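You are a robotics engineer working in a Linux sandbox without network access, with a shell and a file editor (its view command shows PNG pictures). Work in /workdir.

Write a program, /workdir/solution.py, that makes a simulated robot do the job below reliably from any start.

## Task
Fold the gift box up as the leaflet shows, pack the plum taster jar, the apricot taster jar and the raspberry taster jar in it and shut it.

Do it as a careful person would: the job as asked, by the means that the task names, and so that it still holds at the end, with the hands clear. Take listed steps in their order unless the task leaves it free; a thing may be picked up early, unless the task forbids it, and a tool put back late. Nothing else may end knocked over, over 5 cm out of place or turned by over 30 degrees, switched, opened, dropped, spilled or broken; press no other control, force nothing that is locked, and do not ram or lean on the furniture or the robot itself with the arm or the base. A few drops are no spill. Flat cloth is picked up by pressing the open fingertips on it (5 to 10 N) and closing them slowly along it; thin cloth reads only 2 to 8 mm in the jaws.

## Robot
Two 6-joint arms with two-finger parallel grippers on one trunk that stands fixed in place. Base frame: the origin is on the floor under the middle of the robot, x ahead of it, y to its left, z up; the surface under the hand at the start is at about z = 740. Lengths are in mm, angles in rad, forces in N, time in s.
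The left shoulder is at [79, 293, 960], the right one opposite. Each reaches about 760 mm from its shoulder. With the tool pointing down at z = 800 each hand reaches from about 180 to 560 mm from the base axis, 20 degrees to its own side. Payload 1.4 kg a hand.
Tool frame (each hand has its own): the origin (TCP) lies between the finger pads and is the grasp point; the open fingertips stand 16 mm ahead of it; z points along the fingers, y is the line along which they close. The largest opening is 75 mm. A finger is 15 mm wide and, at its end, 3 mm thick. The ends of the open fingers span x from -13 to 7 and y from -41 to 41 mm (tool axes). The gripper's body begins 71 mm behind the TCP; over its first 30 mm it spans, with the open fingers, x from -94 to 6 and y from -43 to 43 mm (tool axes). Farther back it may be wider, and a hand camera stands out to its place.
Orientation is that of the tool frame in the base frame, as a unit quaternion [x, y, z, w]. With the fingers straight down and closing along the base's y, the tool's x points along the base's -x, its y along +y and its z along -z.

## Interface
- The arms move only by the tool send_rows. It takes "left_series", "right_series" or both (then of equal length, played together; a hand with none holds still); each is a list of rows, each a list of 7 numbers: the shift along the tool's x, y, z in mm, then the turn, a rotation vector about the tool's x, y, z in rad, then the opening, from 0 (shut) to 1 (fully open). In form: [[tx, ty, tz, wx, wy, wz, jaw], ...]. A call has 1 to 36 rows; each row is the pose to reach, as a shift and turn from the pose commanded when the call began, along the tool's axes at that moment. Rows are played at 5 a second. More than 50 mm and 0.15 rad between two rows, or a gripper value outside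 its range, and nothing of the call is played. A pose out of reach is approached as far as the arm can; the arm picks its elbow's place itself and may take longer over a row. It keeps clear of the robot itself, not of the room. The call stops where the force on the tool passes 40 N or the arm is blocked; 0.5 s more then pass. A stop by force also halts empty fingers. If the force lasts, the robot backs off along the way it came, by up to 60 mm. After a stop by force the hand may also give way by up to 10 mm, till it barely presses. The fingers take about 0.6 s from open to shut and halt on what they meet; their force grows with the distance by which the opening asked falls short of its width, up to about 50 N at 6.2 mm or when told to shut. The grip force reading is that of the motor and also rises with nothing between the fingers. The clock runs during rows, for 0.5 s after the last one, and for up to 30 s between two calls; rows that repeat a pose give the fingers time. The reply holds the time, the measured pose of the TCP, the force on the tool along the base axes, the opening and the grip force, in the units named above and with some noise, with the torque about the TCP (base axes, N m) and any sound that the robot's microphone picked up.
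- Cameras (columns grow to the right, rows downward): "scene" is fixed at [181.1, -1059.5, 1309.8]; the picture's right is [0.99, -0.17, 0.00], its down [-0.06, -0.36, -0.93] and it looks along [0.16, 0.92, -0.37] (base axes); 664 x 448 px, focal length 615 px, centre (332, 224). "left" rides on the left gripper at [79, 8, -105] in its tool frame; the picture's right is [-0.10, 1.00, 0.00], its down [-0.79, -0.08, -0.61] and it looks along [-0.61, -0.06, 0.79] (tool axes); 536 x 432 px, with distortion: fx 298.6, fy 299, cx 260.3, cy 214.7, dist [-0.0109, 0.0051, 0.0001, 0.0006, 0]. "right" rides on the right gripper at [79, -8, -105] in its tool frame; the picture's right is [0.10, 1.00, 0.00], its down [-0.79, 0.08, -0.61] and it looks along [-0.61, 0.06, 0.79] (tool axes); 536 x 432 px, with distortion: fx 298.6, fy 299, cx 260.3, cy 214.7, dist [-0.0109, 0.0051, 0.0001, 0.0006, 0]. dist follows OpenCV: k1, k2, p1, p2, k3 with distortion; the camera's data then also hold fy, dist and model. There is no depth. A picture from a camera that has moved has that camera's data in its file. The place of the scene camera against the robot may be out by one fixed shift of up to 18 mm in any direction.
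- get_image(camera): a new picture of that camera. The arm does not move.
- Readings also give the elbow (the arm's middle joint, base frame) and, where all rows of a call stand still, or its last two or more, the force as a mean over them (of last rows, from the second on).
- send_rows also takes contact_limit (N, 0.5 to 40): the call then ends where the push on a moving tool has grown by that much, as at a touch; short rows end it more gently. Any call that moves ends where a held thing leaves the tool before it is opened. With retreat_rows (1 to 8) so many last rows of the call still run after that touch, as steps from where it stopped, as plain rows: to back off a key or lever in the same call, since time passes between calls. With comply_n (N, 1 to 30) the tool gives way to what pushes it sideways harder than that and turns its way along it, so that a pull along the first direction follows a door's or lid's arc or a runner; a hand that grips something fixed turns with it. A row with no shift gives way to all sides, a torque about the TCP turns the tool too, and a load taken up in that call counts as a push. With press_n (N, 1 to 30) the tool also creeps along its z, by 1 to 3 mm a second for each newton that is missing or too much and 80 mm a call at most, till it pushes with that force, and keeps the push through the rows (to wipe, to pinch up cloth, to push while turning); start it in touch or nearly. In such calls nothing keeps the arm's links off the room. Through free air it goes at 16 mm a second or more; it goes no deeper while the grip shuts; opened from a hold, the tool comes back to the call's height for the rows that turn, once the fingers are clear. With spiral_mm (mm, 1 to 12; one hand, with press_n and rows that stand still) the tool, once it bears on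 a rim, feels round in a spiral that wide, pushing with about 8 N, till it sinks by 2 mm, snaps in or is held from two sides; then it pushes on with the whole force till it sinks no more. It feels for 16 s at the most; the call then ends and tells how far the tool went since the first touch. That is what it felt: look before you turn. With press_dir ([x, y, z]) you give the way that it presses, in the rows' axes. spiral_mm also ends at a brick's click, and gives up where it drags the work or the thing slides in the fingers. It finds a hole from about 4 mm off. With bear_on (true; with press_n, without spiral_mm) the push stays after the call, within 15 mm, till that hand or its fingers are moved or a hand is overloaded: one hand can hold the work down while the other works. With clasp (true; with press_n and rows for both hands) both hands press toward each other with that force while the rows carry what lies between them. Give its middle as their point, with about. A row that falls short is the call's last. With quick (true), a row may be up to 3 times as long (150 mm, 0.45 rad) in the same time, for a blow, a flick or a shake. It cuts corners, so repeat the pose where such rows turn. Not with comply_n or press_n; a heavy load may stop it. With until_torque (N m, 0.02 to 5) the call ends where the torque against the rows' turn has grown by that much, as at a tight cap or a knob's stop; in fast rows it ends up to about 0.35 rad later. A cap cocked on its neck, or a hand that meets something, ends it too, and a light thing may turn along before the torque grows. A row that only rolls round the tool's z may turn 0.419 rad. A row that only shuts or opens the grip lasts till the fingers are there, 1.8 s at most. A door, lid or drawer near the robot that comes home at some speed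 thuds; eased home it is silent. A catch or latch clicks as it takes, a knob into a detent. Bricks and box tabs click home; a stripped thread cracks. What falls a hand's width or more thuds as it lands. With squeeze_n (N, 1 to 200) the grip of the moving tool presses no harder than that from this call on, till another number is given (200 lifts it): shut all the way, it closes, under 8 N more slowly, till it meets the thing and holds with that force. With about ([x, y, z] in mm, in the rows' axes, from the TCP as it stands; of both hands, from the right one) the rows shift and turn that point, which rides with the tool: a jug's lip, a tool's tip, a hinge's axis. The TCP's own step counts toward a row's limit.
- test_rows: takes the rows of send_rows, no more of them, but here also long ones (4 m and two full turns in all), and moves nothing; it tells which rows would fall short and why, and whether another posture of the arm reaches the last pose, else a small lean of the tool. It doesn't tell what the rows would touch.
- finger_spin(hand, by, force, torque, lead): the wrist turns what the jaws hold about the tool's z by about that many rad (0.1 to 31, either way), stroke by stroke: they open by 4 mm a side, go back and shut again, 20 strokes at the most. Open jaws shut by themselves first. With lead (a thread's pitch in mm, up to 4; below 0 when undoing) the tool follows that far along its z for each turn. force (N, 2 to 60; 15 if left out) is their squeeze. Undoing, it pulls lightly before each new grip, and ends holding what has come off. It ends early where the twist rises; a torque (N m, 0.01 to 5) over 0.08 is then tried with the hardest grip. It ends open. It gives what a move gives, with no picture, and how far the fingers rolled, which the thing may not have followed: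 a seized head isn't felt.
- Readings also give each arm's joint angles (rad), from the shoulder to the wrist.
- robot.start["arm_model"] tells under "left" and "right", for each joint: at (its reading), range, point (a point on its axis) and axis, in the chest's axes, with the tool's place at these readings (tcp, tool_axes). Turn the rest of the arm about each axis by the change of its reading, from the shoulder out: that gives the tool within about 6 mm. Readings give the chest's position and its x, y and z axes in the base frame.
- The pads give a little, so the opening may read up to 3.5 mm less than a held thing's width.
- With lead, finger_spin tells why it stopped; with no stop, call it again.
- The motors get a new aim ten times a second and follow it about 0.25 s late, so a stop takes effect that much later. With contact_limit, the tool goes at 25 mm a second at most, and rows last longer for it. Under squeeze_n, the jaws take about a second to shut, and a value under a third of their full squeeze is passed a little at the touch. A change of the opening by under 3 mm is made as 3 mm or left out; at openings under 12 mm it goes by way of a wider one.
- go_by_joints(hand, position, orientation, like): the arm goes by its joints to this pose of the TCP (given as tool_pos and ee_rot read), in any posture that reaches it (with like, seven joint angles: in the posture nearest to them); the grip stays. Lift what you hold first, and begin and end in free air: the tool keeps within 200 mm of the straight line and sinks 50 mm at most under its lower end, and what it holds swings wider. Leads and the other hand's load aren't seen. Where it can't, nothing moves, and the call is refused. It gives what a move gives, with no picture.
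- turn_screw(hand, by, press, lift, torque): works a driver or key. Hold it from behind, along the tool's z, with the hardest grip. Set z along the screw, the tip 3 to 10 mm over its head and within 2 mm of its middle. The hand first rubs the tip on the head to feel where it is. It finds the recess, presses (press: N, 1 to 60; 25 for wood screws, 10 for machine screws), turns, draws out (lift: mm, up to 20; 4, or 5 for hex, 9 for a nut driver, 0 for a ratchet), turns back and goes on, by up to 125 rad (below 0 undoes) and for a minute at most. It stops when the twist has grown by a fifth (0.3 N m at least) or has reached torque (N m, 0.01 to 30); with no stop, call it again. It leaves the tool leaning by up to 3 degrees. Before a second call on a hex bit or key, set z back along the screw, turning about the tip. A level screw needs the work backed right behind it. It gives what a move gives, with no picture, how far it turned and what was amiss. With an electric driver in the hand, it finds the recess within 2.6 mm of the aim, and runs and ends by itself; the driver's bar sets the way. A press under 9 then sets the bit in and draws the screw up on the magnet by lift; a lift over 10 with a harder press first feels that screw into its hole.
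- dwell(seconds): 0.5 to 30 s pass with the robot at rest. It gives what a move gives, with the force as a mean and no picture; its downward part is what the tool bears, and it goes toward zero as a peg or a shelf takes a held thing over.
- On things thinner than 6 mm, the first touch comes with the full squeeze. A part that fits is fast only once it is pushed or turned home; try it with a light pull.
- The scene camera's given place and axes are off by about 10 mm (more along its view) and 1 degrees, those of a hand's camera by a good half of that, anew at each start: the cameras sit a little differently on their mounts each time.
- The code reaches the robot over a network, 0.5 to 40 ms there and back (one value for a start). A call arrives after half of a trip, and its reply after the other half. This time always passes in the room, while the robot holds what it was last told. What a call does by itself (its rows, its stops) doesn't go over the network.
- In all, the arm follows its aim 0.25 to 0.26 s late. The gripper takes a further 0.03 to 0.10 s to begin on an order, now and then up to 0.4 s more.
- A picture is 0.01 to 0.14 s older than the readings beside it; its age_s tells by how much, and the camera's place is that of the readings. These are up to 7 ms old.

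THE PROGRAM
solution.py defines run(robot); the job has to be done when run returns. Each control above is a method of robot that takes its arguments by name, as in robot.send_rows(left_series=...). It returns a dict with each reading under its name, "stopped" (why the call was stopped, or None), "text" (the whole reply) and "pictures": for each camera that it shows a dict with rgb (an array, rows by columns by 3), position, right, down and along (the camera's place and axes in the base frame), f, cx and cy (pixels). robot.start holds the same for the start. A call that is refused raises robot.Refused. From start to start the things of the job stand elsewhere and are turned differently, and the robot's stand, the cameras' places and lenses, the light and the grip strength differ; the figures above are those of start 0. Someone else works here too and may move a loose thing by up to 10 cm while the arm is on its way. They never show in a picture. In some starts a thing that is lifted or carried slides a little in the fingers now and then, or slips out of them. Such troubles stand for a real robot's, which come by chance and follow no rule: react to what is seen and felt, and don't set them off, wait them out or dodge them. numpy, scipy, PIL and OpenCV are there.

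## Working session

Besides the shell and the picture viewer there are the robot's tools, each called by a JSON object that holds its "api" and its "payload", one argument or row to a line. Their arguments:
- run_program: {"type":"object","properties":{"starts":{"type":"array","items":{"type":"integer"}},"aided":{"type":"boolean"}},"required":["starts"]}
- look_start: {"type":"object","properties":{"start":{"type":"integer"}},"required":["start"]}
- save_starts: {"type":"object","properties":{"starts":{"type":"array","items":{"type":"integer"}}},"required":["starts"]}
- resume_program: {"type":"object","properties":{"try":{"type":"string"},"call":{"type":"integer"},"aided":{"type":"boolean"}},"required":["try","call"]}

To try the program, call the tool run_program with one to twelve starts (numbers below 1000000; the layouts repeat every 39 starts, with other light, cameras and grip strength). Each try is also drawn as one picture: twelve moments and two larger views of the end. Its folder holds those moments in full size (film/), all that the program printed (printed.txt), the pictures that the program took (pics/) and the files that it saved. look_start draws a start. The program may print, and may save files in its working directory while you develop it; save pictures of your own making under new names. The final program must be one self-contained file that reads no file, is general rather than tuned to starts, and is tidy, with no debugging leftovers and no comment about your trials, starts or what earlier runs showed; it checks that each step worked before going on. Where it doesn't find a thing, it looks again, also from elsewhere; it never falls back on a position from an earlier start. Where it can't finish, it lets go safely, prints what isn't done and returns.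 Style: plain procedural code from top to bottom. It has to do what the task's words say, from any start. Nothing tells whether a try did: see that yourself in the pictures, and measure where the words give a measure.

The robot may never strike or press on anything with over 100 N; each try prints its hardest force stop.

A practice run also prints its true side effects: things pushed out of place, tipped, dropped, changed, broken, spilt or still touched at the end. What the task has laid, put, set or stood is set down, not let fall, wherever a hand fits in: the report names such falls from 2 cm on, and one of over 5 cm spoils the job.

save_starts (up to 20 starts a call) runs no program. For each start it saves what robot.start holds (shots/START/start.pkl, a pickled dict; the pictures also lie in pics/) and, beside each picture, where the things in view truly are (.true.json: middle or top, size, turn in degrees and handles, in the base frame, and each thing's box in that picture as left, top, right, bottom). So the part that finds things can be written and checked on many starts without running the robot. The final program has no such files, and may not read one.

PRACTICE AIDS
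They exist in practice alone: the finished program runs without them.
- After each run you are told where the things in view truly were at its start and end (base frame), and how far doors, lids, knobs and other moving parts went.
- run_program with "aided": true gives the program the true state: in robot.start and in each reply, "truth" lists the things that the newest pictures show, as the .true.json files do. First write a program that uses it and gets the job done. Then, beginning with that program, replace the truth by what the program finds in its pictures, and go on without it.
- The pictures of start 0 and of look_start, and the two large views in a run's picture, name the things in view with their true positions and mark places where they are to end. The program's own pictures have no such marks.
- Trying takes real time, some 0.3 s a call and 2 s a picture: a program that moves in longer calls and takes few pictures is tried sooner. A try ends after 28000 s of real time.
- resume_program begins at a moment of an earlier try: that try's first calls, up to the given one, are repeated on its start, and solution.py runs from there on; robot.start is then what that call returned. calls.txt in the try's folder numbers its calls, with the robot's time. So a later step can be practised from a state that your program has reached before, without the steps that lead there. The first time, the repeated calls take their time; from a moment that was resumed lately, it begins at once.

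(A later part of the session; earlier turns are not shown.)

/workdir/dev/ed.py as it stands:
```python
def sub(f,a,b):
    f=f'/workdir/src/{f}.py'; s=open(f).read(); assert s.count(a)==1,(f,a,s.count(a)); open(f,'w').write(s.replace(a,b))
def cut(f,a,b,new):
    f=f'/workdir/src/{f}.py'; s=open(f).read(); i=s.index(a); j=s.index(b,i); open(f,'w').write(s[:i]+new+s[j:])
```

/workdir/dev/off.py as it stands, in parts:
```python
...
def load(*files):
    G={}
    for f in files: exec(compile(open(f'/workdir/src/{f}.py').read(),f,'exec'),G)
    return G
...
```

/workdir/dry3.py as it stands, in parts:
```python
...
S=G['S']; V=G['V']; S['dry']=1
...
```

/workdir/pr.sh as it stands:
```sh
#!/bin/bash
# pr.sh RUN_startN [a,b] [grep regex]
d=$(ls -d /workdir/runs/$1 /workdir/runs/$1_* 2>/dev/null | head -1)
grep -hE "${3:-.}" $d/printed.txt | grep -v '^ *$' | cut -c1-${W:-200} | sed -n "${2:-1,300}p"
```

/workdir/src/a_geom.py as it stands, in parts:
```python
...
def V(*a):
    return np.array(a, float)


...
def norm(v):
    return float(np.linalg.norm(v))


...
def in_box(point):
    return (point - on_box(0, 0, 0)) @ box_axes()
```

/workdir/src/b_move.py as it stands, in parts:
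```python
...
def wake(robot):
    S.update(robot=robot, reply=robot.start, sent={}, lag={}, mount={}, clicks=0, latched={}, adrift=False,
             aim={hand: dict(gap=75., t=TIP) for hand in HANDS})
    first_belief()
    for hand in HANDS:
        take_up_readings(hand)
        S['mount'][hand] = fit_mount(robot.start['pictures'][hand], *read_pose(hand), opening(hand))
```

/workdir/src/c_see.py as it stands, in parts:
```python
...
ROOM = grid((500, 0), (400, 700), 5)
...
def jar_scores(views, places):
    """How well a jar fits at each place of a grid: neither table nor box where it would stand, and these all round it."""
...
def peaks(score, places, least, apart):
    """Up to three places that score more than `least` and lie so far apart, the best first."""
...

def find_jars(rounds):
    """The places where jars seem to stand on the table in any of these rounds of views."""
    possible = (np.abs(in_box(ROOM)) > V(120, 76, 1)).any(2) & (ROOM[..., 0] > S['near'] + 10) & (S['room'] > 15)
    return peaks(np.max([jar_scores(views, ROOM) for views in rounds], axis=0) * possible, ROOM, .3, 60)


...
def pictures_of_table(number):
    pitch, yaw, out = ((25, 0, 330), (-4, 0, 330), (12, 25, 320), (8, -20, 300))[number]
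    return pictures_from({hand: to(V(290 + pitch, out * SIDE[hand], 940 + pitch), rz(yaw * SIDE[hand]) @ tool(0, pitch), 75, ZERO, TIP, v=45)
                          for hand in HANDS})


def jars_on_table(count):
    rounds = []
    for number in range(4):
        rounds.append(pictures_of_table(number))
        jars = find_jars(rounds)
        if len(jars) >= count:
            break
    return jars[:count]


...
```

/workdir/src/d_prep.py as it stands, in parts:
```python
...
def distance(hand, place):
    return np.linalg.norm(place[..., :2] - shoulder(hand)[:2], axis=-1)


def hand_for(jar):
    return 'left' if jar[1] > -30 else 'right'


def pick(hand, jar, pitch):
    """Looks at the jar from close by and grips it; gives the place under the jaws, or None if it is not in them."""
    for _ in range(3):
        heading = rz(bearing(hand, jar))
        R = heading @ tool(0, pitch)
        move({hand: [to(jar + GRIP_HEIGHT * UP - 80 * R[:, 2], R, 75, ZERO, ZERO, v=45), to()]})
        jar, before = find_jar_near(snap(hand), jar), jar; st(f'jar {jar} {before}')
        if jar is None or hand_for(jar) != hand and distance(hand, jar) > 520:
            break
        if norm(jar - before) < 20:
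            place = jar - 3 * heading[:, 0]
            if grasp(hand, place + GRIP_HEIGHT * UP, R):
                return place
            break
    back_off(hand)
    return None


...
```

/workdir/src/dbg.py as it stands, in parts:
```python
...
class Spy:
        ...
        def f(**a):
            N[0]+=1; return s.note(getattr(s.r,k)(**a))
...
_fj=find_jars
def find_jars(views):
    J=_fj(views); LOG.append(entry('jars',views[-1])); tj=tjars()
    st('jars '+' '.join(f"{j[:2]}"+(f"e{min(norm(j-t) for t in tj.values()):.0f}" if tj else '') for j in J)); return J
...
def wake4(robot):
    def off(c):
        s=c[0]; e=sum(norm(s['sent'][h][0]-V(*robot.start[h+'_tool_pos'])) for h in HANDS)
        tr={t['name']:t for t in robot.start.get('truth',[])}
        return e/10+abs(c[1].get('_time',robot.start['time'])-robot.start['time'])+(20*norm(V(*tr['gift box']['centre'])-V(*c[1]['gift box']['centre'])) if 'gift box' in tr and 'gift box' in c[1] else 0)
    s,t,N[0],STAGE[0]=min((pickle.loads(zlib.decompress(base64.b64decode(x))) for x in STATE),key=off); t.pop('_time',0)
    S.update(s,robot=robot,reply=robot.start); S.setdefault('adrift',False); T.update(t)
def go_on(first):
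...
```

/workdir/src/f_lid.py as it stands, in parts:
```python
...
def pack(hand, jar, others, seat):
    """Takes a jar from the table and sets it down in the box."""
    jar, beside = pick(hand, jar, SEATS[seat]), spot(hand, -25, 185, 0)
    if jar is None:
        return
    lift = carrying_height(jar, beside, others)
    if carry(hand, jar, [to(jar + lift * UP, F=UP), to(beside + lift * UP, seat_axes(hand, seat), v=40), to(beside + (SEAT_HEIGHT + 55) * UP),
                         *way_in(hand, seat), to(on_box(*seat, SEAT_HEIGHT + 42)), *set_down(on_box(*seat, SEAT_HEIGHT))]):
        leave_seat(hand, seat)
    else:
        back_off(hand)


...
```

```bash
cd /workdir && python3 - <<'E'
exec(open('dev/ed.py').read())
sub('c_see','''def find_jars(rounds):
    """The places where jars seem to stand on the table in any of these rounds of views."""
    possible = (np.abs(in_box(ROOM)) > V(120, 76, 1)).any(2) & (ROOM[..., 0] > S['near'] + 10) & (S['room'] > 15)
    return peaks(np.max([jar_scores(views, ROOM) for views in rounds], axis=0) * possible, ROOM, .3, 60)
''','''def find_jars(rounds, least):
    """The places where jars seem to stand in any of these rounds of views; those that a close look found vacant count less."""
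    weight = (np.abs(in_box(ROOM)) > V(120, 76, 1)).any(2) & (ROOM[..., 0] > S['near'] + 10) & (S['room'] > 15)
    for place in S['vacant']:
        weight = weight * np.where(np.linalg.norm(ROOM - place, axis=2) < 90, .6, 1)
    return peaks(np.max([jar_scores(views, ROOM) for views in rounds], axis=0) * weight, ROOM, least, 60)
''')
sub('c_see','''def jars_on_table(count):
    rounds = []
    for number in range(4):
        rounds.append(pictures_of_table(number))
        jars = find_jars(rounds)
        if len(jars) >= count:
            break
    return jars[:count]
''','''def jars_on_table(count):
    """The likeliest places of so many jars; it looks from elsewhere as long as one of them is in doubt."""
    rounds = []
    for number in range(4):
        rounds.append(pictures_of_table(number))
        if len(find_jars(rounds, .48)) >= count:
            break
    return find_jars(rounds, .27)[:count]
''')
sub('b_move' if False else 'b_move',"latched={}, adrift=False,","latched={}, vacant=[], adrift=False,")
sub('d_prep','''        if jar is None or hand_for(jar) != hand and distance(hand, jar) > 520:
            break
''','''        if jar is None:
            S['vacant'].append(before)
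        if jar is None or hand_for(jar) != hand and distance(hand, jar) > 520:
            break
''')
sub('dbg','''def find_jars(views):
    J=_fj(views); LOG.append''','''def find_jars(views,least):
    J=_fj(views,least)
    if least>.4: return J
    LOG.append''')
sub('dbg',"S.setdefault('adrift',False);","S.setdefault('adrift',False); S.setdefault('vacant',[]);")
E
grep -n "find_jars" dry3.py; ./pr.sh 081_start40 1,400 | sed -n '/=== turn_box/,$p' | cut -c1-190 | grep -vE 'jar |picked|carried|pinch [0-9]|open |packed|jars' | head -120
```

```text
30:G.update(find_box=find_box,snap=lambda c:None,fit_box=lambda *a:999,calibrate_by=lambda v:999,find_jars=lambda v:list(JARS),find_jar_near=near,set_down=set_down,roll_side=roll)
#138 === turn_box t=257 real=306
#138 > carry_box l 
#140 gripped l tip[-43 -56 23] err[-3 1 -5] op2 box=[397 -27 -2] front=90
#141 turned l tip[-33 41 34] err[9 -9 5] op2 box=[421 -28 -89] tilt=5 front=88 back=82 ro=5
#146 seen 825 de[-2.1 -1.7 -0.4] | box=[421 -29 -89] tilt=0 ro=0
#147 === fold_ears t=282 real=333
#147 > prise l 
#150 shut l tip[-157 -2 3] err[-7 -2 3] op62 box=[421 -24 -89] front=86
#151 rolled l tip[-152 -5 0] err[-2 -5 0] op53 box=[421 -25 -89] lt=4 li=45
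#156 seen 825 de[-1.7 -2.1 -0.5] li-5 | lt=1 li=17
#157 > prise r 
#160 shut r tip[155 -3 2] err[5 -3 2] op61 box=[422 -29 -89]
#161 rolled r tip[152 -6 -3] err[2 -6 -3] op49 box=[422 -27 -89] ri=46
#166 seen 825 de[-2 -1.2 -0.4] li-6 rt+3 ri-6 | ri=18
#167 > l fold_side_ears 
#168 hold r tip[46 -13 2] err[1 -5 2] op0
#169 ear l tip[-59 -48 17] err[0 -7 0] op0 front=80 lfe=170
#171 ear l tip[-61 46 20] err[-2 4 3] op0 box=[422 -27 -90] back=75 lfe=88 lbe=163
#177 seen 840 de[-1.5 -1.2 0.5] lfe-8 li-6 rt+3 ri-7 | lbe=83
#178 > r fold_side_ears 
#179 hold l tip[-48 -11 2] err[-3 -3 2] op0 box=[423 -27 -90]
#180 ear r tip[61 -48 17] err[3 -5 -1] op0 rfe=168
#182 ear r tip[60 47 21] err[2 2 2] op0 box=[423 -27 -89] rfe=87 rbe=161
#188 seen 852 de[-1.8 -1.6 -0.5] lfe-8 li-7 rfe-8 rt+3 ri-7 | rbe=83
#189 > draw_walls_in r
#191 in r tip[97 -4 50] err[-2 -4 5] op30 box=[430 -25 -88] front=93 back=80 lid=-1
#193 in r tip[98 -5 50] err[-1 -5 5] op31 box=[438 -22 -87]
#199 seen 823 de[-1.9 -1.5 -0.1] lfe-9 li-7 rfe-8 rt+3 ri-7 | box=[439 -21 -87] front=88
#200 > draw_walls_in r
#202 in r tip[98 -2 50] err[-1 -2 5] op30 box=[445 -18 -87] front=93 back=86
#204 in r tip[98 -3 50] err[-1 -3 5] op30 box=[453 -16 -86] back=84
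#210 seen 816 de[-1.6 -1.6 0.2] lfe-9 li-7 rfe-8 rt+3 ri-7 | front=88
#211 === fold_sides t=440 real=507
#211 > r raise_side
#212 hold l tip[-48 -12 2] err[-3 -4 2] op0
#213 under r tip[200 1 2] err[4 1 0] op40
#214 97 r tip[95 -2 92] err[-4 -2 -2] op40 back=82 rbe=87 ro=80 rt=7 ri=31
#220 seen 838 de[-2 -1.7 0.3] lfe-9 li-7 rfe-8 rt+9 ri-8 GROSS | box=[454 -16 -86] rbe=83 ro=37 rt=1 ri=20
#221 > r roll_side
#222 hold l tip[-47 -11 2] err[-2 -3 2] op0 box=[454 -17 -86]
#224 ridge r tip[85 -7 45] err[2 -5 -8] op34 box=[454 -16 -86] rfe=93 rbe=96 ro=90 rt=85 ri=40
#225 c r tip[82 -6 22] err[0 -4 0] op21 box=[454 -17 -86] back=84 rfe=89 rbe=89 rt=92 ri=71
#227 slid r tip[100 -12 26] err[5 -16 -7] op9 front=88 back=86 rt=82 ri=98 SOUND click, click
#230 back r tip[85 -3 54] err[3 -1 -4] op32
#231 set r tip[81 -8 40] err[1 -6 -11] op44 rt=95 ri=86
#237 seen 776 de[-2 -1.9 0.3] lfe-9 li-7 rfe-11 rt-4 ri+3 | box=[455 -17 -86]
#238 > r level_wall_top
#239 hold l tip[-46 -12 2] err[-1 -4 2] op0
#241 set r tip[80 -8 39] err[0 -6 -12] op45
#247 seen 762 de[-1.6 -2 -0.4] lfe-9 lt+3 li-7 | box=[454 -18 -86]
#248 > l raise_side
#249 hold r tip[46 1 2] err[1 9 2] op0 back=86 lid=-6
#250 under l tip[-198 -1 1] err[-2 -1 0] op40
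#251 97 l tip[-98 0 97] err[1 0 3] op40 lo=77 lt=7 li=29
#257 seen 754 de[-1.2 -1.8 -0.4] lfe-10 lt+5 li-8 | lo=35 lt=1 li=19
#258 > l roll_side
#259 hold r tip[45 -6 2] err[0 2 2] op0 back=88 lid=-2
#261 ridge l tip[-86 -7 45] err[-3 -5 -8] op33 lfe=90 lbe=90 lo=90 lt=99 li=26
#262 c l tip[-80 -5 23] err[2 -3 1] op22 li=62
#264 slid l tip[-101 -9 14] err[-6 -13 -19] op9 front=89 lt=88 li=92 SOUND click, click
#267 back l tip[-85 -4 53] err[-3 -2 -5] op32
#268 set l tip[-81 -10 41] err[-1 -8 -10] op44 lt=94 li=86
#274 seen 759 de[-1.6 -1.1 -0.4] lfe-11 lt-4 li+3 | tuck=14
#275 > l level_wall_top
#276 hold r tip[44 0 2] err[-1 8 2] op0 lid=-9
#278 set l tip[-81 -5 40] err[-1 -3 -11] op45
#284 seen 752 de[-1.4 -1.1 -0.3] | lid=-1 tuck=20
#290 > pack l 
#302 seen 756 de[-1.4 -1.1 -0.3] | pjar=[465 -18 761]
#308 > pack l 
#320 seen 758 de[-1.5 -1.1 -0.3] | ajar=[424 15 761]
#321 > reseat 
#332 seen 758 de[-1.4 -1.1 -0.3] | ajar=[427 15 761]
#338 > pack r 
#350 seen 758 de[-1.4 -1.1 -0.3] | rjar=[434 -57 761]
#351 === fold_wings t=717 real=851
#351 > fold_wing_held r
#352 hold l tip[-37 -27 39] err[0 -3 2] op0 ajar=[429 14 761]
#353 50 r tip[113 29 95] err[0 1 -4] op0 back=91 lid=5 rw=39 ajar=[430 14 761]
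#354 wing r tip[56 59 107] err[3 9 8] op0 back=87 lid=-7 rw=172
#360 seen 753 de[-1.3 -1.1 -0.4] | back=89 lid=-1 rw=90
#361 > fold_wing_held l
#362 hold r tip[38 -26 38] err[3 -2 1] op0 ajar=[431 14 761] rjar=[435 -56 761]
#363 50 l tip[-113 27 97] err[0 -1 -2] op0 back=91 lid=5 lw=42 rjar=[436 -56 761]
#364 wing l tip[-56 57 103] err[-3 8 4] op0 back=88 lid=-6 lw=172
#370 seen 724 de[-1.2 -1.1 -0.4] | lid=-1 lw=90 rjar=[437 -56 761]
#371 === shut_box t=776 real=928
#371 > shut_lid r
#373 pinch l tip[-38 52 179] err[0 0 -5] op2 box=[456 -18 -87]
#374 folded l tip[-36 34 163] err[2 -2 -1] op2 lid=2 tuck=81
#375 on 0.9 r tip[69 22 165] err[31 2 1] op45 box=[460 -9 -85] pjar=[475 -10 761] ajar=[435 22 761] rjar=[442 -47 761]
#377 alone 0.3 r tip[52 28 161] err[14 7 -3] op45 box=[467 8 -80] back=90 lid=7 tuck=85 pjar=[482 8 761] ajar=[439 37 761] rjar=[453 -32 761]
#379 closed 0.2 r tip[53 29 142] err[15 8 -12] op30 box=[467 11 -79] lid=12 tuck=112 rw=86 pjar=[482 13 761] ajar=[438 39 761] rjar=[454 -30 761]
#380 v 0.3 r tip[53 28 141] err[15 4 -5] op30 ajar=[438 40 761]
#380 r82 in4.0 0.3 r tip[53 28 141] err[15 4 -5] op30
#382 look 92 [463.6 -15.1 -78.3] 33 130 box=[459 26 -79] lid=5 tuck=63 rw=95 pjar=[477 26 761] ajar=[431 53 761] rjar=[450 -19 761]
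#382 10 45 r74 m180 0.0 r tip[53 2 109] err[7 -22 -26] op28
#384 look 91 [464.1 -13.2 -78.4] 70 130 box=[456 30 -79] rw=90 pjar=[473 30 761] ajar=[428 58 761] rjar=[446 -15 761]
#384 57 70 r80 m100 0.0 r tip[42 -21 84] err[2 -8 -16] op28
#385 opened 0.1 r tip[43 -29 59] err[5 -14 -19] op55
#386 shut r tip[33 -33 40] err[-5 -13 -17] op56
#391 seen 777 de[-1.3 -2.1 -0.4] tuck+51 GROSS | pjar=[473 29 761]
#394 > shut_lid r
#396 over 0.0 r tip[55 10 77] err[17 -44 -53] op49 box=[442 73 -70] pjar=[462 72 761] ajar=[412 95 761] rjar=[440 22 761]
#397 v 0.0 r tip[47 32 105] err[9 -5 -25] op30 box=[439 81 -69] pjar=[460 79 761] ajar=[410 102 761] rjar=[439 29 761]
#397 r54 in3.5 0.0 r tip[47 32 105] err[9 -5 -25] op30
#399 look 45 [442.9 57.1 -69.7] 58 130
#399 36 61 r81 m180 0.0 r tip[77 -17 96] err[7 -19 -24] op30
#401 look 138 [438.1 74.3 -69.4] 83 130
#401 72 75 r80 m100 0.0 r tip[62 -23 77] err[6 -1 -4] op30
#402 opened 0.1 r tip[45 -15 72] err[7 0 -6] op54 box=[427 80 -74] lid=0 rw=99 pjar=[448 76 761] ajar=[400 103 761] rjar=[422 28 761]
#403 shut r tip[45 -14 56] err[7 6 -1] op54 box=[426 79 -75] front=87 rw=106 rt=93 pjar=[446 76 762] ajar=[399 103 762] rjar=[421 27 762]
#408 seen 874 de[-0.3 -3.2 -0.2] | box=[420 77 -77] front=89 lid=2 rw=90 pjar=[440 72 761] ajar=[394 102 761] rjar=[412 25 761]
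#409 > shut_lid r
#411 pinch l tip[-40 32 173] err[-2 -1 0] op2
#412 folded l tip[-38 29 164] err[0 -2 -1] op2 box=[420 77 -76] tuck=83 ajar=[394 101 761] rjar=[413 24 761]
#413 on 0.1 r tip[84 -26 117] err[46 -47 -47] op47 box=[421 85 -75] rw=111 pjar=[441 80 762] ajar=[394 109 762] rjar=[415 32 762]
#415 alone 0.1 r tip[70 -34 90] err[32 -55 -74] op47 box=[421 118 -67] lid=5 tuck=79 rw=90 pjar=[443 114 761] ajar=[392 136 761] rjar=[421 62 761]
#416 closed 0.0 r tip[69 -24 83] err[31 -46 -71] op29 box=[420 120 -67] lid=7 tuck=77 pjar=[441 117 761] ajar=[391 139 761] rjar=[420 64 761]
#417 v 0.1 r tip[66 -24 81] err[28 -49 -64] op29 box=[419 123 -67] pjar=[441 120 761] ajar=[390 141 761] rjar=[420 67 761]
```

```bash
cd /workdir && cat dry3.py; for r in runs/079_* runs/08[01]_*; do python3 - $r <<'E'
import sys,re
t=open(sys.argv[1]+'/printed.txt').read()
box=None;o=[]
for l in t.split('\n'):
    m=re.search(r' box=\[(.*?)\]',l)
    if m: box=m[1]
    m=re.search(r'=== (raise_long_walls|fold_ears|fold_sides|pack_jars|shut_box)',l)
    if m: o.append(box.ljust(14))
print(sys.argv[1][5:].ljust(12),'|'.join(o),'lids',t.count('> shut_lid'),'draw',t.count('> draw_walls'),'wings',t.count('> fold_wing'),'rolls',t.count('roll_side'),'fw',t.count('> fold_front'),'bw',t.count('> fold_back'))
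E
done
```

```text
"""dry run of the whole job with perfect perception. args: START [-c] [-B x y]"""
import sys,re
src=open('/workdir/dry2.py').read()
src=src.replace("if len(sys.argv)>4:","if 0:")
head,tail=src.split("G['S']['dry']=1")
exec(head)
S=G['S']; V=G['V']; S['dry']=1
import pickle
s_=[x for x in pickle.load(open('/tmp/shots.pkl','rb')) if x[0]==s][0]
JARS=[V(*p,740) for p in s_[3].values()]
def find_everything():
    S.update({k:s_[1][k] for k in('near','far','room','free')}); S['free']=S['free']|(G['ROOM'][...,0]>S['near']); b=T['gift box']; S['x'][:3]=*b['centre'][:2],b['yaw']
    for h in G['HANDS']: G['swing'](h,G['rest'](h)['P'],G['DOWN'])
    for n in range(4): G["pictures_of_table"](n); G['pictures_from']({h:G['viewpoint'](h,n) for h in G['HANDS']})
    return True
def find_box(v,e):
    for n,a in e.items(): S['x'][G['FOLD'][n]]=a
    if '-B' in sys.argv and abs(S['x'][2]+90)<1 and G['fold']('back')>70:
        i=sys.argv.index('-B'); S['x'][:2]=float(sys.argv[i+1]),float(sys.argv[i+2]); G['off_by']=lambda g:0
    return 999
G['STEPS'][0]=(find_everything,'')
INB=[]; G['jars_in_box']=lambda v:list(INB); _sd=G['set_down']; cur=[None]
def set_down(P):
    JARS.pop(cur[0])
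    if abs(P[1])<300: INB.append(G['in_box'](P)*V(1,1,0))
    if abs(P[1])>300: JARS.append(V(*P[:2],740)); print('  park',P[:2],end='')
    return _sd(P)
def near(v,p): cur[0]=int(np.argmin([np.linalg.norm(p-j) for j in JARS])); return p
def roll(h,_r=G['roll_side']): _r(h); return True
G.update(find_box=find_box,snap=lambda c:None,fit_box=lambda *a:999,calibrate_by=lambda v:999,find_jars=lambda v:list(JARS),find_jar_near=near,set_down=set_down,roll_side=roll)
G['holding']=lambda h:True
if '-A' in sys.argv:
    i=sys.argv.index('-A')
    def pa(): S['x'][:3]=float(sys.argv[i+1]),float(sys.argv[i+2]),float(sys.argv[i+3]); return True
    G['STEPS'][1:3]=[(pa,'')]; G['pa']=pa; del G['STEPS'][4:]
if '-s' in sys.argv: del G['STEPS'][3:]
os.chdir('/tmp'); r=Rb(); G['run'](r); print('time',round(r.t),'calls',G['N'][0])
079_start15  381 48 -177   |413 -1 -90    |419 2 -89     |421 2 -90     |421 2 -90      lids 1 draw 1 wings 2 rolls 2 fw 1 bw 1
079_start18  390 -53 -3    |420 -30 -90   |426 -29 -90   |427 -30 -91   |427 -30 -91    lids 1 draw 1 wings 2 rolls 2 fw 1 bw 1
079_start20  397 63 177    |418 4 -90     |431 11 -89    |431 10 -91    |432 10 -91     lids 1 draw 1 wings 2 rolls 2 fw 1 bw 1
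079_start21  392 -53 -2    |405 -22 -91   |413 -20 -90   |415 -20 -90   |415 -20 -90    lids 1 draw 1 wings 2 rolls 2 fw 1 bw 1
079_start23  385 50 -177   |414 -2 -90    |411 -2 -90    |412 -1 -90    |412 -1 -90     lids 1 draw 1 wings 2 rolls 2 fw 1 bw 1
079_start24  386 50 -176   |418 1 -90     |432 7 -89     |433 7 -89     |433 7 -89      lids 1 draw 1 wings 2 rolls 2 fw 1 bw 1
079_start25  377 55 179    |421 -7 -90    |430 -2 -89    |432 -3 -89    |432 -3 -89     lids 1 draw 1 wings 2 rolls 2 fw 1 bw 1
079_start26  395 54 -179   |416 4 -91     |425 7 -89     |426 8 -89     |426 8 -89      lids 1 draw 1 wings 2 rolls 2 fw 1 bw 1
079_start27  388 -48 -2    |421 -31 -90   |428 -30 -89   |429 -30 -89    lids 0 draw 1 wings 0 rolls 2 fw 1 bw 1
079_start28  390 56 175    |415 1 -90     |424 0 -89     |429 -12 -88   |429 -12 -88    lids 1 draw 1 wings 2 rolls 2 fw 1 bw 1
079_start29  373 -69 -3    |419 -34 -90   |434 -33 -89   |437 -35 -88   |438 -35 -88    lids 1 draw 1 wings 2 rolls 2 fw 1 bw 1
079_start30  388 -52 -3    |417 -33 -89   |425 -31 -89   |426 -32 -89   |426 -32 -89    lids 1 draw 1 wings 2 rolls 2 fw 1 bw 1
080_start0   388 47 -179   |419 3 -90     |433 9 -89     |435 12 -88    |435 12 -88     lids 1 draw 1 wings 2 rolls 2 fw 1 bw 1
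080_start19  410 59 -178   |422 1 -90     |418 -1 -90    |420 0 -89     |424 2 -88      lids 1 draw 1 wings 2 rolls 2 fw 3 bw 2
080_start20  396 63 177    |421 6 -90     |430 13 -89    |431 12 -91    |432 12 -91     lids 1 draw 1 wings 2 rolls 2 fw 1 bw 1
080_start27  386 -47 -3    |419 -31 -90   |431 -31 -89   |433 -31 -89   |433 -31 -89    lids 1 draw 1 wings 2 rolls 2 fw 1 bw 1
080_start31  388 46 -178   |420 -3 -89    |432 -1 -89    |435 -1 -89    |435 -1 -89     lids 1 draw 1 wings 2 rolls 2 fw 1 bw 1
080_start32  387 -51 -2    |417 -28 -90   |424 -21 -89   |426 -22 -90   |426 -22 -90    lids 1 draw 1 wings 2 rolls 2 fw 1 bw 1
080_start33  391 57 -179   |416 6 -90     |423 8 -89     |424 8 -89     |425 8 -89      lids 1 draw 1 wings 2 rolls 2 fw 1 bw 1
080_start34  380 -50 -4    |417 -34 -90   |416 -36 -90   |417 -37 -90   |417 -37 -90    lids 1 draw 1 wings 2 rolls 2 fw 1 bw 1
080_start35  398 57 177    |419 -4 -90    |429 1 -89     |431 2 -89     |432 2 -89      lids 1 draw 1 wings 2 rolls 2 fw 1 bw 1
080_start36  396 53 -180   |419 2 -90     |426 1 -89     |431 -11 -89   |431 -11 -89    lids 1 draw 1 wings 2 rolls 2 fw 1 bw 1
080_start37  386 -45 -2    |421 -31 -90   |429 -32 -89   |431 -33 -89   |430 -33 -89    lids 1 draw 1 wings 2 rolls 2 fw 1 bw 1
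080_start38  395 -61 3     |419 -33 -89   |430 -30 -88   |432 -30 -88   |432 -30 -88    lids 1 draw 1 wings 2 rolls 2 fw 1 bw 1
081_start40  396 -36 -1    |421 -29 -89   |453 -16 -86   |455 -19 -86   |455 -19 -86    lids 3 draw 2 wings 2 rolls 2 fw 1 bw 1
081_start41  387 -31 -2    |415 -30 -90   |412 -31 -90    lids 0 draw 1 wings 0 rolls 6 fw 1 bw 2
081_start42  388 28 -178   |418 -4 -91    |424 -2 -90    |425 -1 -89    |425 -1 -89     lids 1 draw 1 wings 2 rolls 2 fw 1 bw 1
081_start44  387 -34 -1    |422 -32 -90   |420 -34 -90   |421 -34 -90   |421 -34 -90    lids 1 draw 1 wings 2 rolls 2 fw 1 bw 1
081_start46  387 -33 -3    |416 -34 -90   |445 -21 -87   |447 -23 -87   |447 -23 -87    lids 1 draw 2 wings 2 rolls 2 fw 1 bw 1
081_start50  370 33 180    |420 -3 -90    |432 4 -89     |434 6 -88      lids 0 draw 1 wings 0 rolls 2 fw 1 bw 1
081_start52  393 42 176    |421 0 -91     |435 6 -90     |437 7 -89     |437 7 -89      lids 1 draw 1 wings 2 rolls 2 fw 1 bw 1
081_start56  388 -33 -1    |420 -30 -89   |435 -26 -87   |437 -25 -87   |438 -26 -87    lids 1 draw 1 wings 2 rolls 2 fw 1 bw 1
081_start58  409 41 -179   |421 -1 -91    |430 3 -90     |431 4 -89     |432 4 -89      lids 1 draw 1 wings 2 rolls 2 fw 2 bw 1
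081_start61  361 -27 -3    |415 -25 -89   |422 -21 -88   |424 -20 -88   |425 -20 -88    lids 1 draw 1 wings 2 rolls 2 fw 1 bw 1
081_start64  378 38 178    |414 -10 -90   |430 -10 -87   |442 -32 -88   |449 -36 -93    lids 3 draw 1 wings 2 rolls 2 fw 1 bw 1
081_start68  379 -38 -1    |424 -30 -90   |440 -26 -89   |442 -27 -89   |442 -27 -89    lids 1 draw 1 wings 2 rolls 2 fw 1 bw 1
```

```bash
cd /workdir && ./pr.sh 081_start64 1,400 | sed -n '/=== fold_sides/,$p' | cut -c1-180 | grep -vE 'jar \[|picked|carried|pinch [0-9]|open |packed|jars' | sed -E 's/ [apr]jar=\[[^]]*\](t[0-9]+)?//g' | head -120
```

```text
#225 === fold_sides t=448 real=518
#225 > r raise_side
#226 hold l tip[-55 -10 3] err[-10 -2 3] op0 box=[431 -14 -87]
#227 under r tip[199 0 2] err[3 0 0] op40
#228 97 r tip[97 -1 94] err[-3 -1 0] op40 rbe=87 ro=81 rt=7 ri=30
#234 seen 777 de[1.3 5.5 0.1] tuck+4 lfe-7 lt+3 li-8 rfe-10 rt+6 ri-6 | rbe=84 ro=37 rt=1 ri=20
#235 > r roll_side
#236 hold l tip[-53 -11 3] err[-8 -3 3] op0 box=[433 -18 -87]
#238 ridge r tip[88 -9 48] err[5 -7 -5] op35 front=85 back=80 rfe=127 rbe=104 ro=92 rt=73 ri=28
#240 c r tip[86 -4 18] err[4 -2 -4] op20 front=83 rfe=89 rbe=89 ro=89 rt=65 ri=102
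#242 slid r tip[103 -12 13] err[8 -16 -20] op9 back=82 rt=69 ri=111
#253 slid r tip[103 -13 15] err[8 -17 -18] op9 box=[433 -19 -87] rt=66 ri=113
#260 back r tip[90 -8 55] err[8 -6 -3] op30 ro=83 rt=34 ri=96
#261 set r tip[85 -8 40] err[5 -6 -11] op44 rt=48 ri=83
#262 c r tip[87 -11 15] err[5 -9 -7] op20 back=84 ro=89 rt=58 ri=109
#270 slid r tip[104 -15 17] err[9 -19 -16] op9 rt=66 ri=114
#275 slid r tip[104 -15 12] err[9 -19 -21] op9 front=87 rt=88 ri=93 SOUND click, click
#278 back r tip[88 -5 52] err[6 -3 -6] op33 rt=85 ri=95
#279 set r tip[84 -8 38] err[4 -6 -13] op45 rt=94 ri=87
#285 seen 755 de[1 5.7 -0.1] lfe-7 lt+4 li-8 rfe-11 rbe-3 rt-4 ri+3 | box=[433 -20 -87] tuck=13 ri=85
#288 > r level_wall_top
#289 hold l tip[-54 -10 2] err[-9 -2 2] op0 box=[434 -23 -87]
#291 set r tip[83 -6 38] err[3 -4 -13] op44
#297 seen 731 de[0.6 4.8 0.4] lfe-7 lt+4 li-8 | box=[434 -24 -88]
#298 > l raise_side
#299 hold r tip[47 -13 1] err[2 -5 1] op0
#300 under l tip[-197 -2 0] err[-1 -2 -1] op39
#301 97 l tip[-98 0 94] err[2 0 1] op39 lfe=88 lo=76 lt=8 li=32
#307 seen 746 de[1 5.1 0.4] lfe-8 lt+3 li-6 | lfe=86 lo=35 lt=1 li=20
#308 > l roll_side
#309 hold r tip[47 -14 1] err[2 -6 1] op0
#311 ridge l tip[-86 -7 44] err[-3 -5 -9] op34 lfe=89 lbe=89 lo=88 lt=98 li=29
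#312 c l tip[-80 -5 21] err[2 -3 -1] op24 li=61
#314 slid l tip[-95 -9 13] err[0 -13 -20] op20 lt=80 li=88
#316 ! l tip[-93 -5 17] err[0 0 0] op14 box=[435 -24 -88] lo=90 lt=71 li=104 STOP row 1 (right hand): the force on the tool passed its limit at 40 N (t
#325 slid l tip[-99 -10 15] err[-4 -14 -18] op9 box=[438 -24 -88] front=89 lt=84 li=96 SOUND click, click
#328 back l tip[-75 -6 60] err[7 -4 2] op30 box=[443 -36 -87]
#329 set l tip[-74 -10 44] err[6 -8 -7] op44 lt=95 li=86
#335 seen 731 de[0.8 5.6 0.6] lfe-10 lt-4 | box=[443 -32 -89] tuck=11
#338 > l level_wall_top
#339 hold r tip[42 -4 1] err[-3 4 1] op0 box=[442 -32 -88] lid=-4
#341 set l tip[-79 -9 39] err[1 -7 -12] op45
#347 seen 723 de[0.8 5.5 0.1] | lid=-1
#353 > pack l 
#365 seen 723 de[0.8 5.5 0.1] |
#371 > pack l 
#383 seen 721 de[0.8 5.4 0.1] |
#389 > pack r 
#401 seen 723 de[0.8 5.4 0.1] |
#402 === fold_wings t=777 real=963
#402 > fold_wing_held r
#403 hold l tip[-42 -26 38] err[-2 -3 1] op0
#404 50 r tip[112 27 97] err[-1 -1 -2] op0 back=91 lid=5 rw=42
#405 wing r tip[57 56 104] err[3 7 5] op0 back=88 lid=-6 rw=172
#411 seen 705 de[1 5.3 0 ] tuck+3 | lid=-1 rw=90
#412 > fold_wing_held l
#413 hold r tip[40 -25 36] err[2 -4 -1] op0
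#414 50 l tip[-113 26 96] err[0 -2 -3] op0 back=91 lid=6 lw=40
#415 wing l tip[-75 60 94] err[-22 10 -5] op0 box=[449 -36 -93] back=88 lid=-4 lw=118
#421 seen 683 de[1.3 4.9 0.6] tuck+4 lw+21 GROSS | lid=-1 lw=61
#422 === shut_box t=836 real=1034
#422 > shut_lid r
#424 pinch l tip[-38 53 189] err[0 -1 4] op2 box=[452 -36 -94] tuck=17
#425 folded l tip[-38 26 163] err[0 -1 -3] op2 box=[453 -36 -93] lid=1 tuck=82
#426 on 1.3 r tip[40 23 169] err[2 1 5] op46
#428 alone 0.9 r tip[41 24 164] err[3 2 0] op46 lid=4 tuck=89
#430 closed 2.0 r tip[42 26 142] err[4 4 -13] op27 back=90 tuck=132
#431 v 2.0 r tip[42 26 141] err[4 1 -5] op27
#431 r82 in4.0 2.0 r tip[42 26 141] err[4 1 -5] op27
#432 11 12 r77 m180 4.0 r tip[40 38 132] err[2 -1 -2] op28 lid=13
#433 24 22 r77 m155 3.4 r tip[40 26 128] err[2 4 0] op28 lid=23
#434 34 24 r77 m160 3.1 r tip[40 22 127] err[2 12 5] op28 lid=25 tuck=136
#435 36 28 r80 m217 2.6 r tip[40 16 127] err[2 9 7] op28 box=[449 -36 -95]
#436 40 29 r80 m267 3.2 r tip[40 16 126] err[2 13 9] op28 tuck=139 lw=59
#437 41 29 r79 m300 3.1 r tip[40 15 125] err[2 13 9] op28
#438 41 30 r79 m300 3.9 r tip[40 15 125] err[2 13 9] op28
#439 42 30 r79 m300 3.4 r tip[40 15 125] err[2 13 9] op28 lw=57
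#440 42 30 r79 m300 3.7 r tip[40 15 125] err[2 13 9] op28
#441 42 30 r79 m300 3.3 r tip[40 15 125] err[2 13 9] op28 lw=55
#443 look 296 [451.2 -29.7 -94.1] 29 135
#443 42 30 r79 m300 3.9 r tip[41 15 125] err[1 13 9] op28
#444 42 30 r78 m300 4.1 r tip[41 15 124] err[3 14 9] op28
#445 42 30 r78 m300 4.2 r tip[41 15 124] err[3 14 9] op28 lw=53
#447 look 290 [451.3 -29.4 -94.2] 29 136
#447 42 30 r78 m300 4.0 r tip[41 15 124] err[3 14 9] op28
#448 opened 0.9 r tip[39 6 92] err[1 21 14] op55 box=[426 -31 -101] lid=23 tuck=84 lw=51
#449 shut r tip[36 6 83] err[-2 26 26] op56 box=[430 -27 -100] lid=28 lw=49
#454 seen 810 de[0.6 4.5 0.5] lw+34 | box=[385 -30 -104] lid=14
#457 > shut_lid r
#459 over 0.1 r tip[38 42 129] err[0 -1 -1] op63 tuck=90
#460 v 55.6 r tip[37 37 130] err[-1 11 2] op45 box=[372 -26 -104] lid=-1 tuck=117
#460 r75 in3.5 55.6 r tip[37 37 130] err[-1 11 2] op45
#461 25 19 r77 m180 55.9 r tip[37 29 129] err[-1 8 1] op45 box=[371 -27 -104] lid=2
#462 31 26 r79 m211 55.6 r tip[37 20 128] err[-1 7 3] op45 box=[370 -26 -104] lid=8
#464 look 273 [373.4 -20.9 -103.8] 14 129 lid=13
#464 38 22 r74 m240 54.8 r tip[39 26 125] err[-1 7 6] op45
#465 34 27 r78 m300 54.9 r tip[38 19 126] err[0 9 4] op45 box=[363 -23 -105] lid=11
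#467 look 262 [364.7 -17.8 -104.7] 16 128 box=[362 -23 -105] lid=15
#467 39 25 r74 m300 55.1 r tip[38 23 124] err[-1 9 6] op45
#468 37 29 r79 m300 54.6 r tip[38 15 125] err[0 9 5] op45 box=[353 -20 -106]
#470 look 252 [356.4 -14.5 -105.9] 19 133 lid=18
#470 41 27 r75 m300 54.6 r tip[38 20 123] err[-1 8 7] op45
#472 look 256 [349.9 -12.6 -106.9] 17 133 box=[347 -17 -107]
#472 39 26 r74 m300 54.1 r tip[38 21 123] err[0 10 6] op45
#473 38 30 r78 m300 54.3 r tip[38 15 124] err[0 10 5] op45 box=[340 -15 -109] lid=15
#475 look 270 [343.5 -10.1 -108.3] 19 134 lid=19
#475 42 28 r75 m300 53.9 r tip[38 19 122] err[0 10 7] op45
#477 look 275 [336.2 -6.7 -109.8] 17 138 box=[332 -11 -110] lid=17
#477 40 26 r75 m300 53.7 r tip[38 21 124] err[-1 9 6] op45
#479 look 271 [329.2 -2.8 -111.2] 15 141 box=[325 -7 -112] lid=15
#479 38 24 r75 m300 53.4 r tip[38 24 125] err[0 9 6] op45
#480 36 30 r79 m300 52.8 r tip[37 15 125] err[-1 7 5] op45 box=[316 -2 -113] lid=13
#482 look 266 [320.6 1.9 -112.8] 18 140 lid=18
#482 42 28 r74 m300 52.0 r tip[38 20 122] err[-1 8 7] op45
#483 opened 1.9 r tip[38 1 90] err[0 16 12] op55 box=[291 16 -119] lid=21 tuck=84
#484 ! r tip[30 1 90] err[0 0 0] op55 box=[294 23 -117] lid=23 SHORT rightrow 4 (row 4: the arm would meet the robot's body; s
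#484 HALT SHORT rightrow 4 (row 4: the arm would meet the robot's body; short by 6.0 mm and 0.0 rad)
#489 ! r tip[27 -28 79] err[0 0 0] op65 box=[295 24 -117] SHORT rightrow 1 (row 1: the arm would meet the robot's body; short 
#494 seen 718 de[2.7 3.2 0.6] lw+34 | box=[291 22 -119] lid=9
#497 > shut_lid r
```

```bash
cd /workdir && ./pr.sh 081_start41 1,400 | sed -n '/=== raise_long/,/=== fold_sides/p' | cut -c1-180 | sed -E 's/ [apr]jar=\[[^]]*\](t[0-9]+)?//g' | sed -n '8,75p'; for r in runs/079_* runs/08[01]_*; do echo -n "${r:5} "; grep -A8 '> fold_front_wall' $r/printed.txt | grep -E 'hold|140|alone|pressed|seen' | sed -E 's/ [apr]jar=\[[^]]*\](t[0-9]+)?//g' | python3 -c "
import sys,re
o=[]
for l in sys.stdin:
    w=l.split()
    e=re.search(r'err\[.*?\]',l); f=re.search(r'front=(\d+)',l)
    o.append(w[1][:2]+(e[0][3:] if e else '')+(' f'+f[1] if f else ''))
print(' '.join(o))"; done
```

```text
#131 shut r tip[18 -52 0] err[-4 -6 0] op61 box=[387 -34 -2]
#132 rolled r tip[18 -48 -2] err[-4 -2 -2] op52 box=[387 -35 -2] front=45
#137 seen 471 de[0.1 0.6 -0.4] | front=17
#138 > prise l 
#141 shut l tip[-13 212 2] err[-3 6 2] op56 box=[387 -31 -2]
#142 rolled l tip[-14 212 -1] err[-4 6 -1] op46 tuck=37
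#147 seen 471 de[0 0.6 -0.5] | tuck=12
#148 > lift_lid l
#149 hold r tip[20 -35 -1] err[0 0 -1] op0 box=[388 -31 -2]
#150 under l tip[-9 260 3] err[1 5 1] op40
#151 108 l tip[-10 -3 178] err[0 -1 0] op40 back=99 lid=10 tuck=18
#157 seen 421 de[-0.7 0.5 -0.3] | back=43 lid=1 tuck=15
#158 > fold_back_wall l
#159 hold r tip[19 -34 -1] err[-1 1 -1] op0
#160 140 l tip[-11 22 35] err[-1 5 0] op0 back=138 lbe=-5 rbe=-5
#161 alone l tip[-11 21 33] err[-1 4 -1] op0 lbe=-7 rbe=-7
#162 pressed l tip[-15 18 22] err[-5 6 -4] op0 back=150 lbe=-28 rbe=-28
#168 seen 380 de[-0.7 -1.2 0 ] | box=[387 -35 -2] back=86 lbe=-13 rbe=-13
#169 > fold_front_wall r
#170 hold l tip[3 8 -1] err[-2 1 -1] op0
#171 under r tip[-29 -100 2] err[-3 0 0] op40
#172 140 r tip[-17 -23 26] err[9 -6 1] op19 front=141 lfe=-12 rfe=-12
#173 alone r tip[-24 -20 20] err[2 -2 -4] op19 box=[384 -22 -4] front=138 back=84 lfe=-6 rfe=-6
#174 pressed r tip[-50 -35 -3] err[-24 -21 -27] op20 box=[380 14 -10] front=82 back=80 lfe=-2 rfe=-2
#180 seen 505 de[-1.1 0.1 0.2] lfe-8 rfe-10 GROSS | box=[385 24 -9] front=80
#181 > fold_back_wall l
#182 hold r tip[17 -15 37] err[-3 20 37] op0 front=94
#183 140 l tip[-14 17 36] err[-4 1 1] op0 front=97 back=139 lid=-11 tuck=10
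#184 alone l tip[-16 24 22] err[-6 7 -13] op0 box=[377 -35 -8] front=63 back=86 lid=-0
#185 pressed l tip[-37 31 -1] err[-27 20 -27] op0
#191 seen 448 de[-0.5 0.6 0.2] front+16 lid+3 tuck+4 lfe-8 rfe-5 | box=[378 -41 -11]
#192 === turn_box t=364 real=430
#192 > carry_box l 
#194 gripped l tip[-43 -55 26] err[-3 2 -2] op2 box=[377 -42 -11] front=89 back=81
#195 turned l tip[-27 54 33] err[7 -6 4] op2 box=[415 -30 -90] tilt=3 ro=2
#200 seen 884 de[-1.5 -0.6 0.1] | tilt=0 front=80
#201 === fold_ears t=389 real=458
#201 > prise l 
#204 shut l tip[-155 -4 3] err[-5 -4 3] op62 box=[415 -26 -90]
#205 rolled l tip[-152 -4 -1] err[-2 -4 -1] op53 box=[415 -27 -90] lt=4 li=45
#210 seen 897 de[-1.7 -0.3 -0.1] lt+5 li-8 GROSS | lt=1 li=17 ro=0
#211 > prise r 
#214 shut r tip[155 -3 2] err[5 -3 2] op62 box=[415 -32 -90]
#215 rolled r tip[151 -3 -2] err[1 -3 -2] op53 box=[415 -31 -90] rt=4 ri=46
#220 seen 906 de[-1.4 0.8 0.1] lt+5 li-9 rt+5 ri-8 | rt=1 ri=18
#221 > l fold_side_ears 
#222 hold r tip[46 -13 1] err[1 -5 1] op0 box=[415 -30 -90]
#223 ear l tip[-60 -47 16] err[-2 -5 -1] op0 front=73 lfe=169
#225 ear l tip[-59 47 21] err[-1 4 3] op0 box=[416 -31 -90] back=76 lfe=88 lbe=163
#231 seen 689 de[-1.4 0.5 -0 ] lfe-10 lt+5 li-9 rt+5 ri-8 GROSS | lbe=84
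#232 > r fold_side_ears 
#233 hold l tip[-47 -13 2] err[-2 -5 2] op0
#234 ear r tip[60 -50 18] err[1 -5 -1] op0 rfe=166
#236 ear r tip[59 45 19] err[0 1 1] op0 back=74 rfe=86 rbe=162
#242 seen 723 de[-0.8 0.3 -0 ] lfe-12 lt+5 li-9 rfe-6 rt+5 ri-8 | rbe=84
#243 > draw_walls_in r
#245 in r tip[98 -2 46] err[-1 -2 1] op29 front=88 back=87 rfe=92
#247 in r tip[97 3 49] err[-2 3 4] op29 box=[412 -31 -90] front=80 back=93 rfe=86 rw=-2
#253 seen 824 de[-1.6 0.2 -0.1] lfe-13 lbe+3 lt+5 li-10 rfe-7 rt+5 ri-8 | back=86
#254 === fold_sides t=518 real=601
079_start15 ho[5 1 -4] 14[-11 -7 2] f142 al[-8 -2 -1] pr[-2 -5 -8] f146 se f81
079_start18 ho[-3 1 -4] 14[8 -7 1] f141 al[7 -5 1] f143 pr[2 -5 -7] f147 se f82
079_start20 ho[3 2 -2] 14[-12 -7 3] f141 al[-8 -2 1] pr[-2 -2 -6] f147 se f85
079_start21 ho[1 0 2] 14[11 -8 1] f141 al[8 -3 0] f143 pr[1 -8 -8] f146 se f79
079_start23 ho[3 -1 -2] 14[-7 -7 0] f141 al[-6 -4 -1] f143 pr[1 -7 -7] f150 se f87
079_start24 ho[6 -1 -3] un[3 -4 -1] 14[-10 -7 2] f141 al[-9 -4 1] f143 pr[-3 -4 -6] f148 se f82
079_start25 ho[0 3 -2] 14[-14 -9 2] f141 al[-13 -5 1] f143 pr[-11 0 -3] f150 se f84
079_start26 ho[4 3 -2] 14[-12 -7 2] f142 al[-10 -4 0] pr[-4 -6 -7] f148 se f81
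079_start27 ho[-3 2 -3] 14[8 -6 0] f141 al[6 -3 0] pr[-1 -6 -8] f146 se f84
079_start28 ho[6 0 -4] 14[-12 -8 4] f141 al[-9 -4 1] pr[-5 -3 -5] f148 se f83
079_start29 ho[-3 3 -1] 14[13 -8 1] f142 al[12 -5 0] f144 pr[11 -1 -3] f150 se f86
079_start30 ho[-1 3 1] 14[11 -8 3] f141 al[10 -4 2] f143 pr[3 -8 -6] f147 se f80
080_start0 ho[4 2 -3] 14[3 -8 0] f144 al[3 -1 -2] f147 pr[5 -2 -6] f150 se f86
080_start19 se ho[-1 0 -1] 14[1 -1 -3] al[2 0 -5] pr[5 2 -4] se ho[6 2 0] 14[-14 -8 2] f141 al[-6 -3 -4] f138 pr[17 -21 -27] f80 se
080_start20 ho[2 3 -2] 14[-10 -9 2] f141 al[-9 -5 1] f143 pr[-5 -1 -5] f149 se f86
080_start27 ho[-2 2 -2] 14[7 -6 0] f142 al[6 -4 -1] pr[0 -5 -7] f147 se f85
080_start31 ho[3 0 -5] 14[-11 -7 2] f142 al[-10 -3 2] pr[-6 -1 -4] f149 se f82
080_start32 ho[0 4 -2] 14[9 -7 1] f141 al[8 -4 0] f143 pr[1 -6 -7] f147 se f86
080_start33 ho[3 2 -1] 14[-8 -7 2] f141 al[-6 -3 1] f144 pr[6 -3 -8] f146 se f81
080_start34 ho[-3 1 -1] 14[8 -7 1] f142 al[3 -3 -2] pr[-5 -5 -8] f145 se f82
080_start35 ho[3 1 -3] un[0 -1 2] 14[-10 -7 4] f141 al[-9 -3 3] f143 pr[2 -1 -6] f146 se f80
080_start36 ho[3 2 -4] 14[-8 -7 1] f140 al[-7 -4 0] f142 pr[2 -4 -8] f146 se f85
080_start37 > ho[-1 3 1] 14[12 -7 1] f141 al[9 -2 -1] f143 pr[4 -6 -7] f147 se f82
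080_start38 ho[-1 1 -2] 14[9 -8 2] f141 al[6 -3 1] pr[1 -1 -5] f148 se f86
081_start40 ho[-2 3 -1] 14[-2 -8 -1] f143 al[-2 -2 -2] f146 pr[-3 -1 -5] f150 se f88
081_start41 ho[-2 1 -1] 14[9 -6 1] f141 al[2 -2 -4] f138 pr[-24 -21 -27] f82 se f80 ho[-3 20 37] f94
081_start42 ho[5 -2 -2] 14[-11 -8 2] f141 al[-8 -2 1] f143 pr[-3 -6 -7] f147 se f84
081_start44 ho[-1 3 0] 14[10 -8 1] f141 al[9 -5 0] pr[4 -4 -7] f146 se f85
081_start46 ho[-2 3 0] 14[-3 -6 -1] f144 al[-3 -1 -2] f146 pr[-9 -4 -8] f148 se f82
081_start50 ho[2 2 -3] 14[-15 -10 1] f142 al[-13 -5 0] pr[-14 -1 -2] f150 se f87
081_start52 ho[3 1 -1] 14[-12 -7 3] f140 al[-11 -6 2] f143 pr[-3 -4 -7] f146 se f79
081_start56 ho[-3 3 -2] 14[11 -7 2] f141 al[10 -3 1] f143 pr[7 -4 -4] f151 se f88
081_start58 ho[36 26 0] 14[0 -35 -25] f35 al[5 -12 -25] f20 pr[5 -13 -26] f63 se f32 ho[4 -1 0] 14[-13 -9 2] f140 al[-11 -4 0] f143 pr[-8 -6 -6] f148 se f83
081_start61 ho[-6 0 -2] 14[10 -7 0] f142 al[9 -3 0] pr[4 -8 -6] f148 se f85
081_start64 ho[3 3 -3] 14[-13 -9 2] f140 al[-12 -5 1] f143 pr[-8 -5 -5] f148 se f82
081_start68 ho[-2 0 0] 14[10 -8 2] f141 al[9 -4 1] f143 pr[7 -1 -4] f148 se f82
```

```bash
cd /workdir && cat > dev/walls.py <<'E'
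import sys,re,pickle,glob
for r in sys.argv[1:]:
    t=open(r+'/printed.txt').read(); cur={}; o=[]; cnt={'r':[0,0],'l':[0,0]}
    L=pickle.load(open(r+'/log.pkl','rb')); B={e['n']:e for e in L if e['kind']=='box'}
    on=0
    for l in t.split('\n'):
        for k,v in re.findall(r' (front|back)=(-?\d+)',l): cur[k]=v
        w=l.split()
        if len(w)<3: continue
        if '> draw_walls' in l:
            o.append('|')
            if not on: o.append(last)
            on=1
        if '=== fold_sides' in l: on=0
        if w[1]=='seen':
            e=B[int(w[0][1:])]; tr=e['truth']
            last=f"{tr['gift box front wall']['now']:.0f}({e['after'][3]:.0f})/{tr['gift box back wall']['now']:.0f}({e['after'][4]:.0f})"
            if on: o.append(last)
        if on and w[1]=='in': o.append(f"in{cur['front']}/{cur['back']}")
        if w[1]=='c': cnt[w[2]][0]+=1
        if w[1]=='slid': cnt[w[2]][1]+=1
    print(r[5:].ljust(12),cnt['r'],cnt['l'],' '.join(o))
E
python3 dev/walls.py runs/079_* runs/08[01]_*
```

```text
079_start15  [1, 1] [1, 1] | 77(77)/74(74) in92/86 in92/84 86(81)/84(83)
079_start18  [1, 1] [1, 1] | 78(79)/74(73) in92/87 in92/85 87(80)/85(84)Traceback (most recent call last):
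  File "/workdir/dev/walls.py", line 17, in <module>
    last=f"{tr['gift box front wall']['now']:.0f}({e['after'][3]:.0f})/{tr['gift box back wall']['now']:.0f}({e['after'][4]:.0f})"
            ~~^^^^^^^^^^^^^^^^^^^^^^^
KeyError: 'gift box front wall'
```

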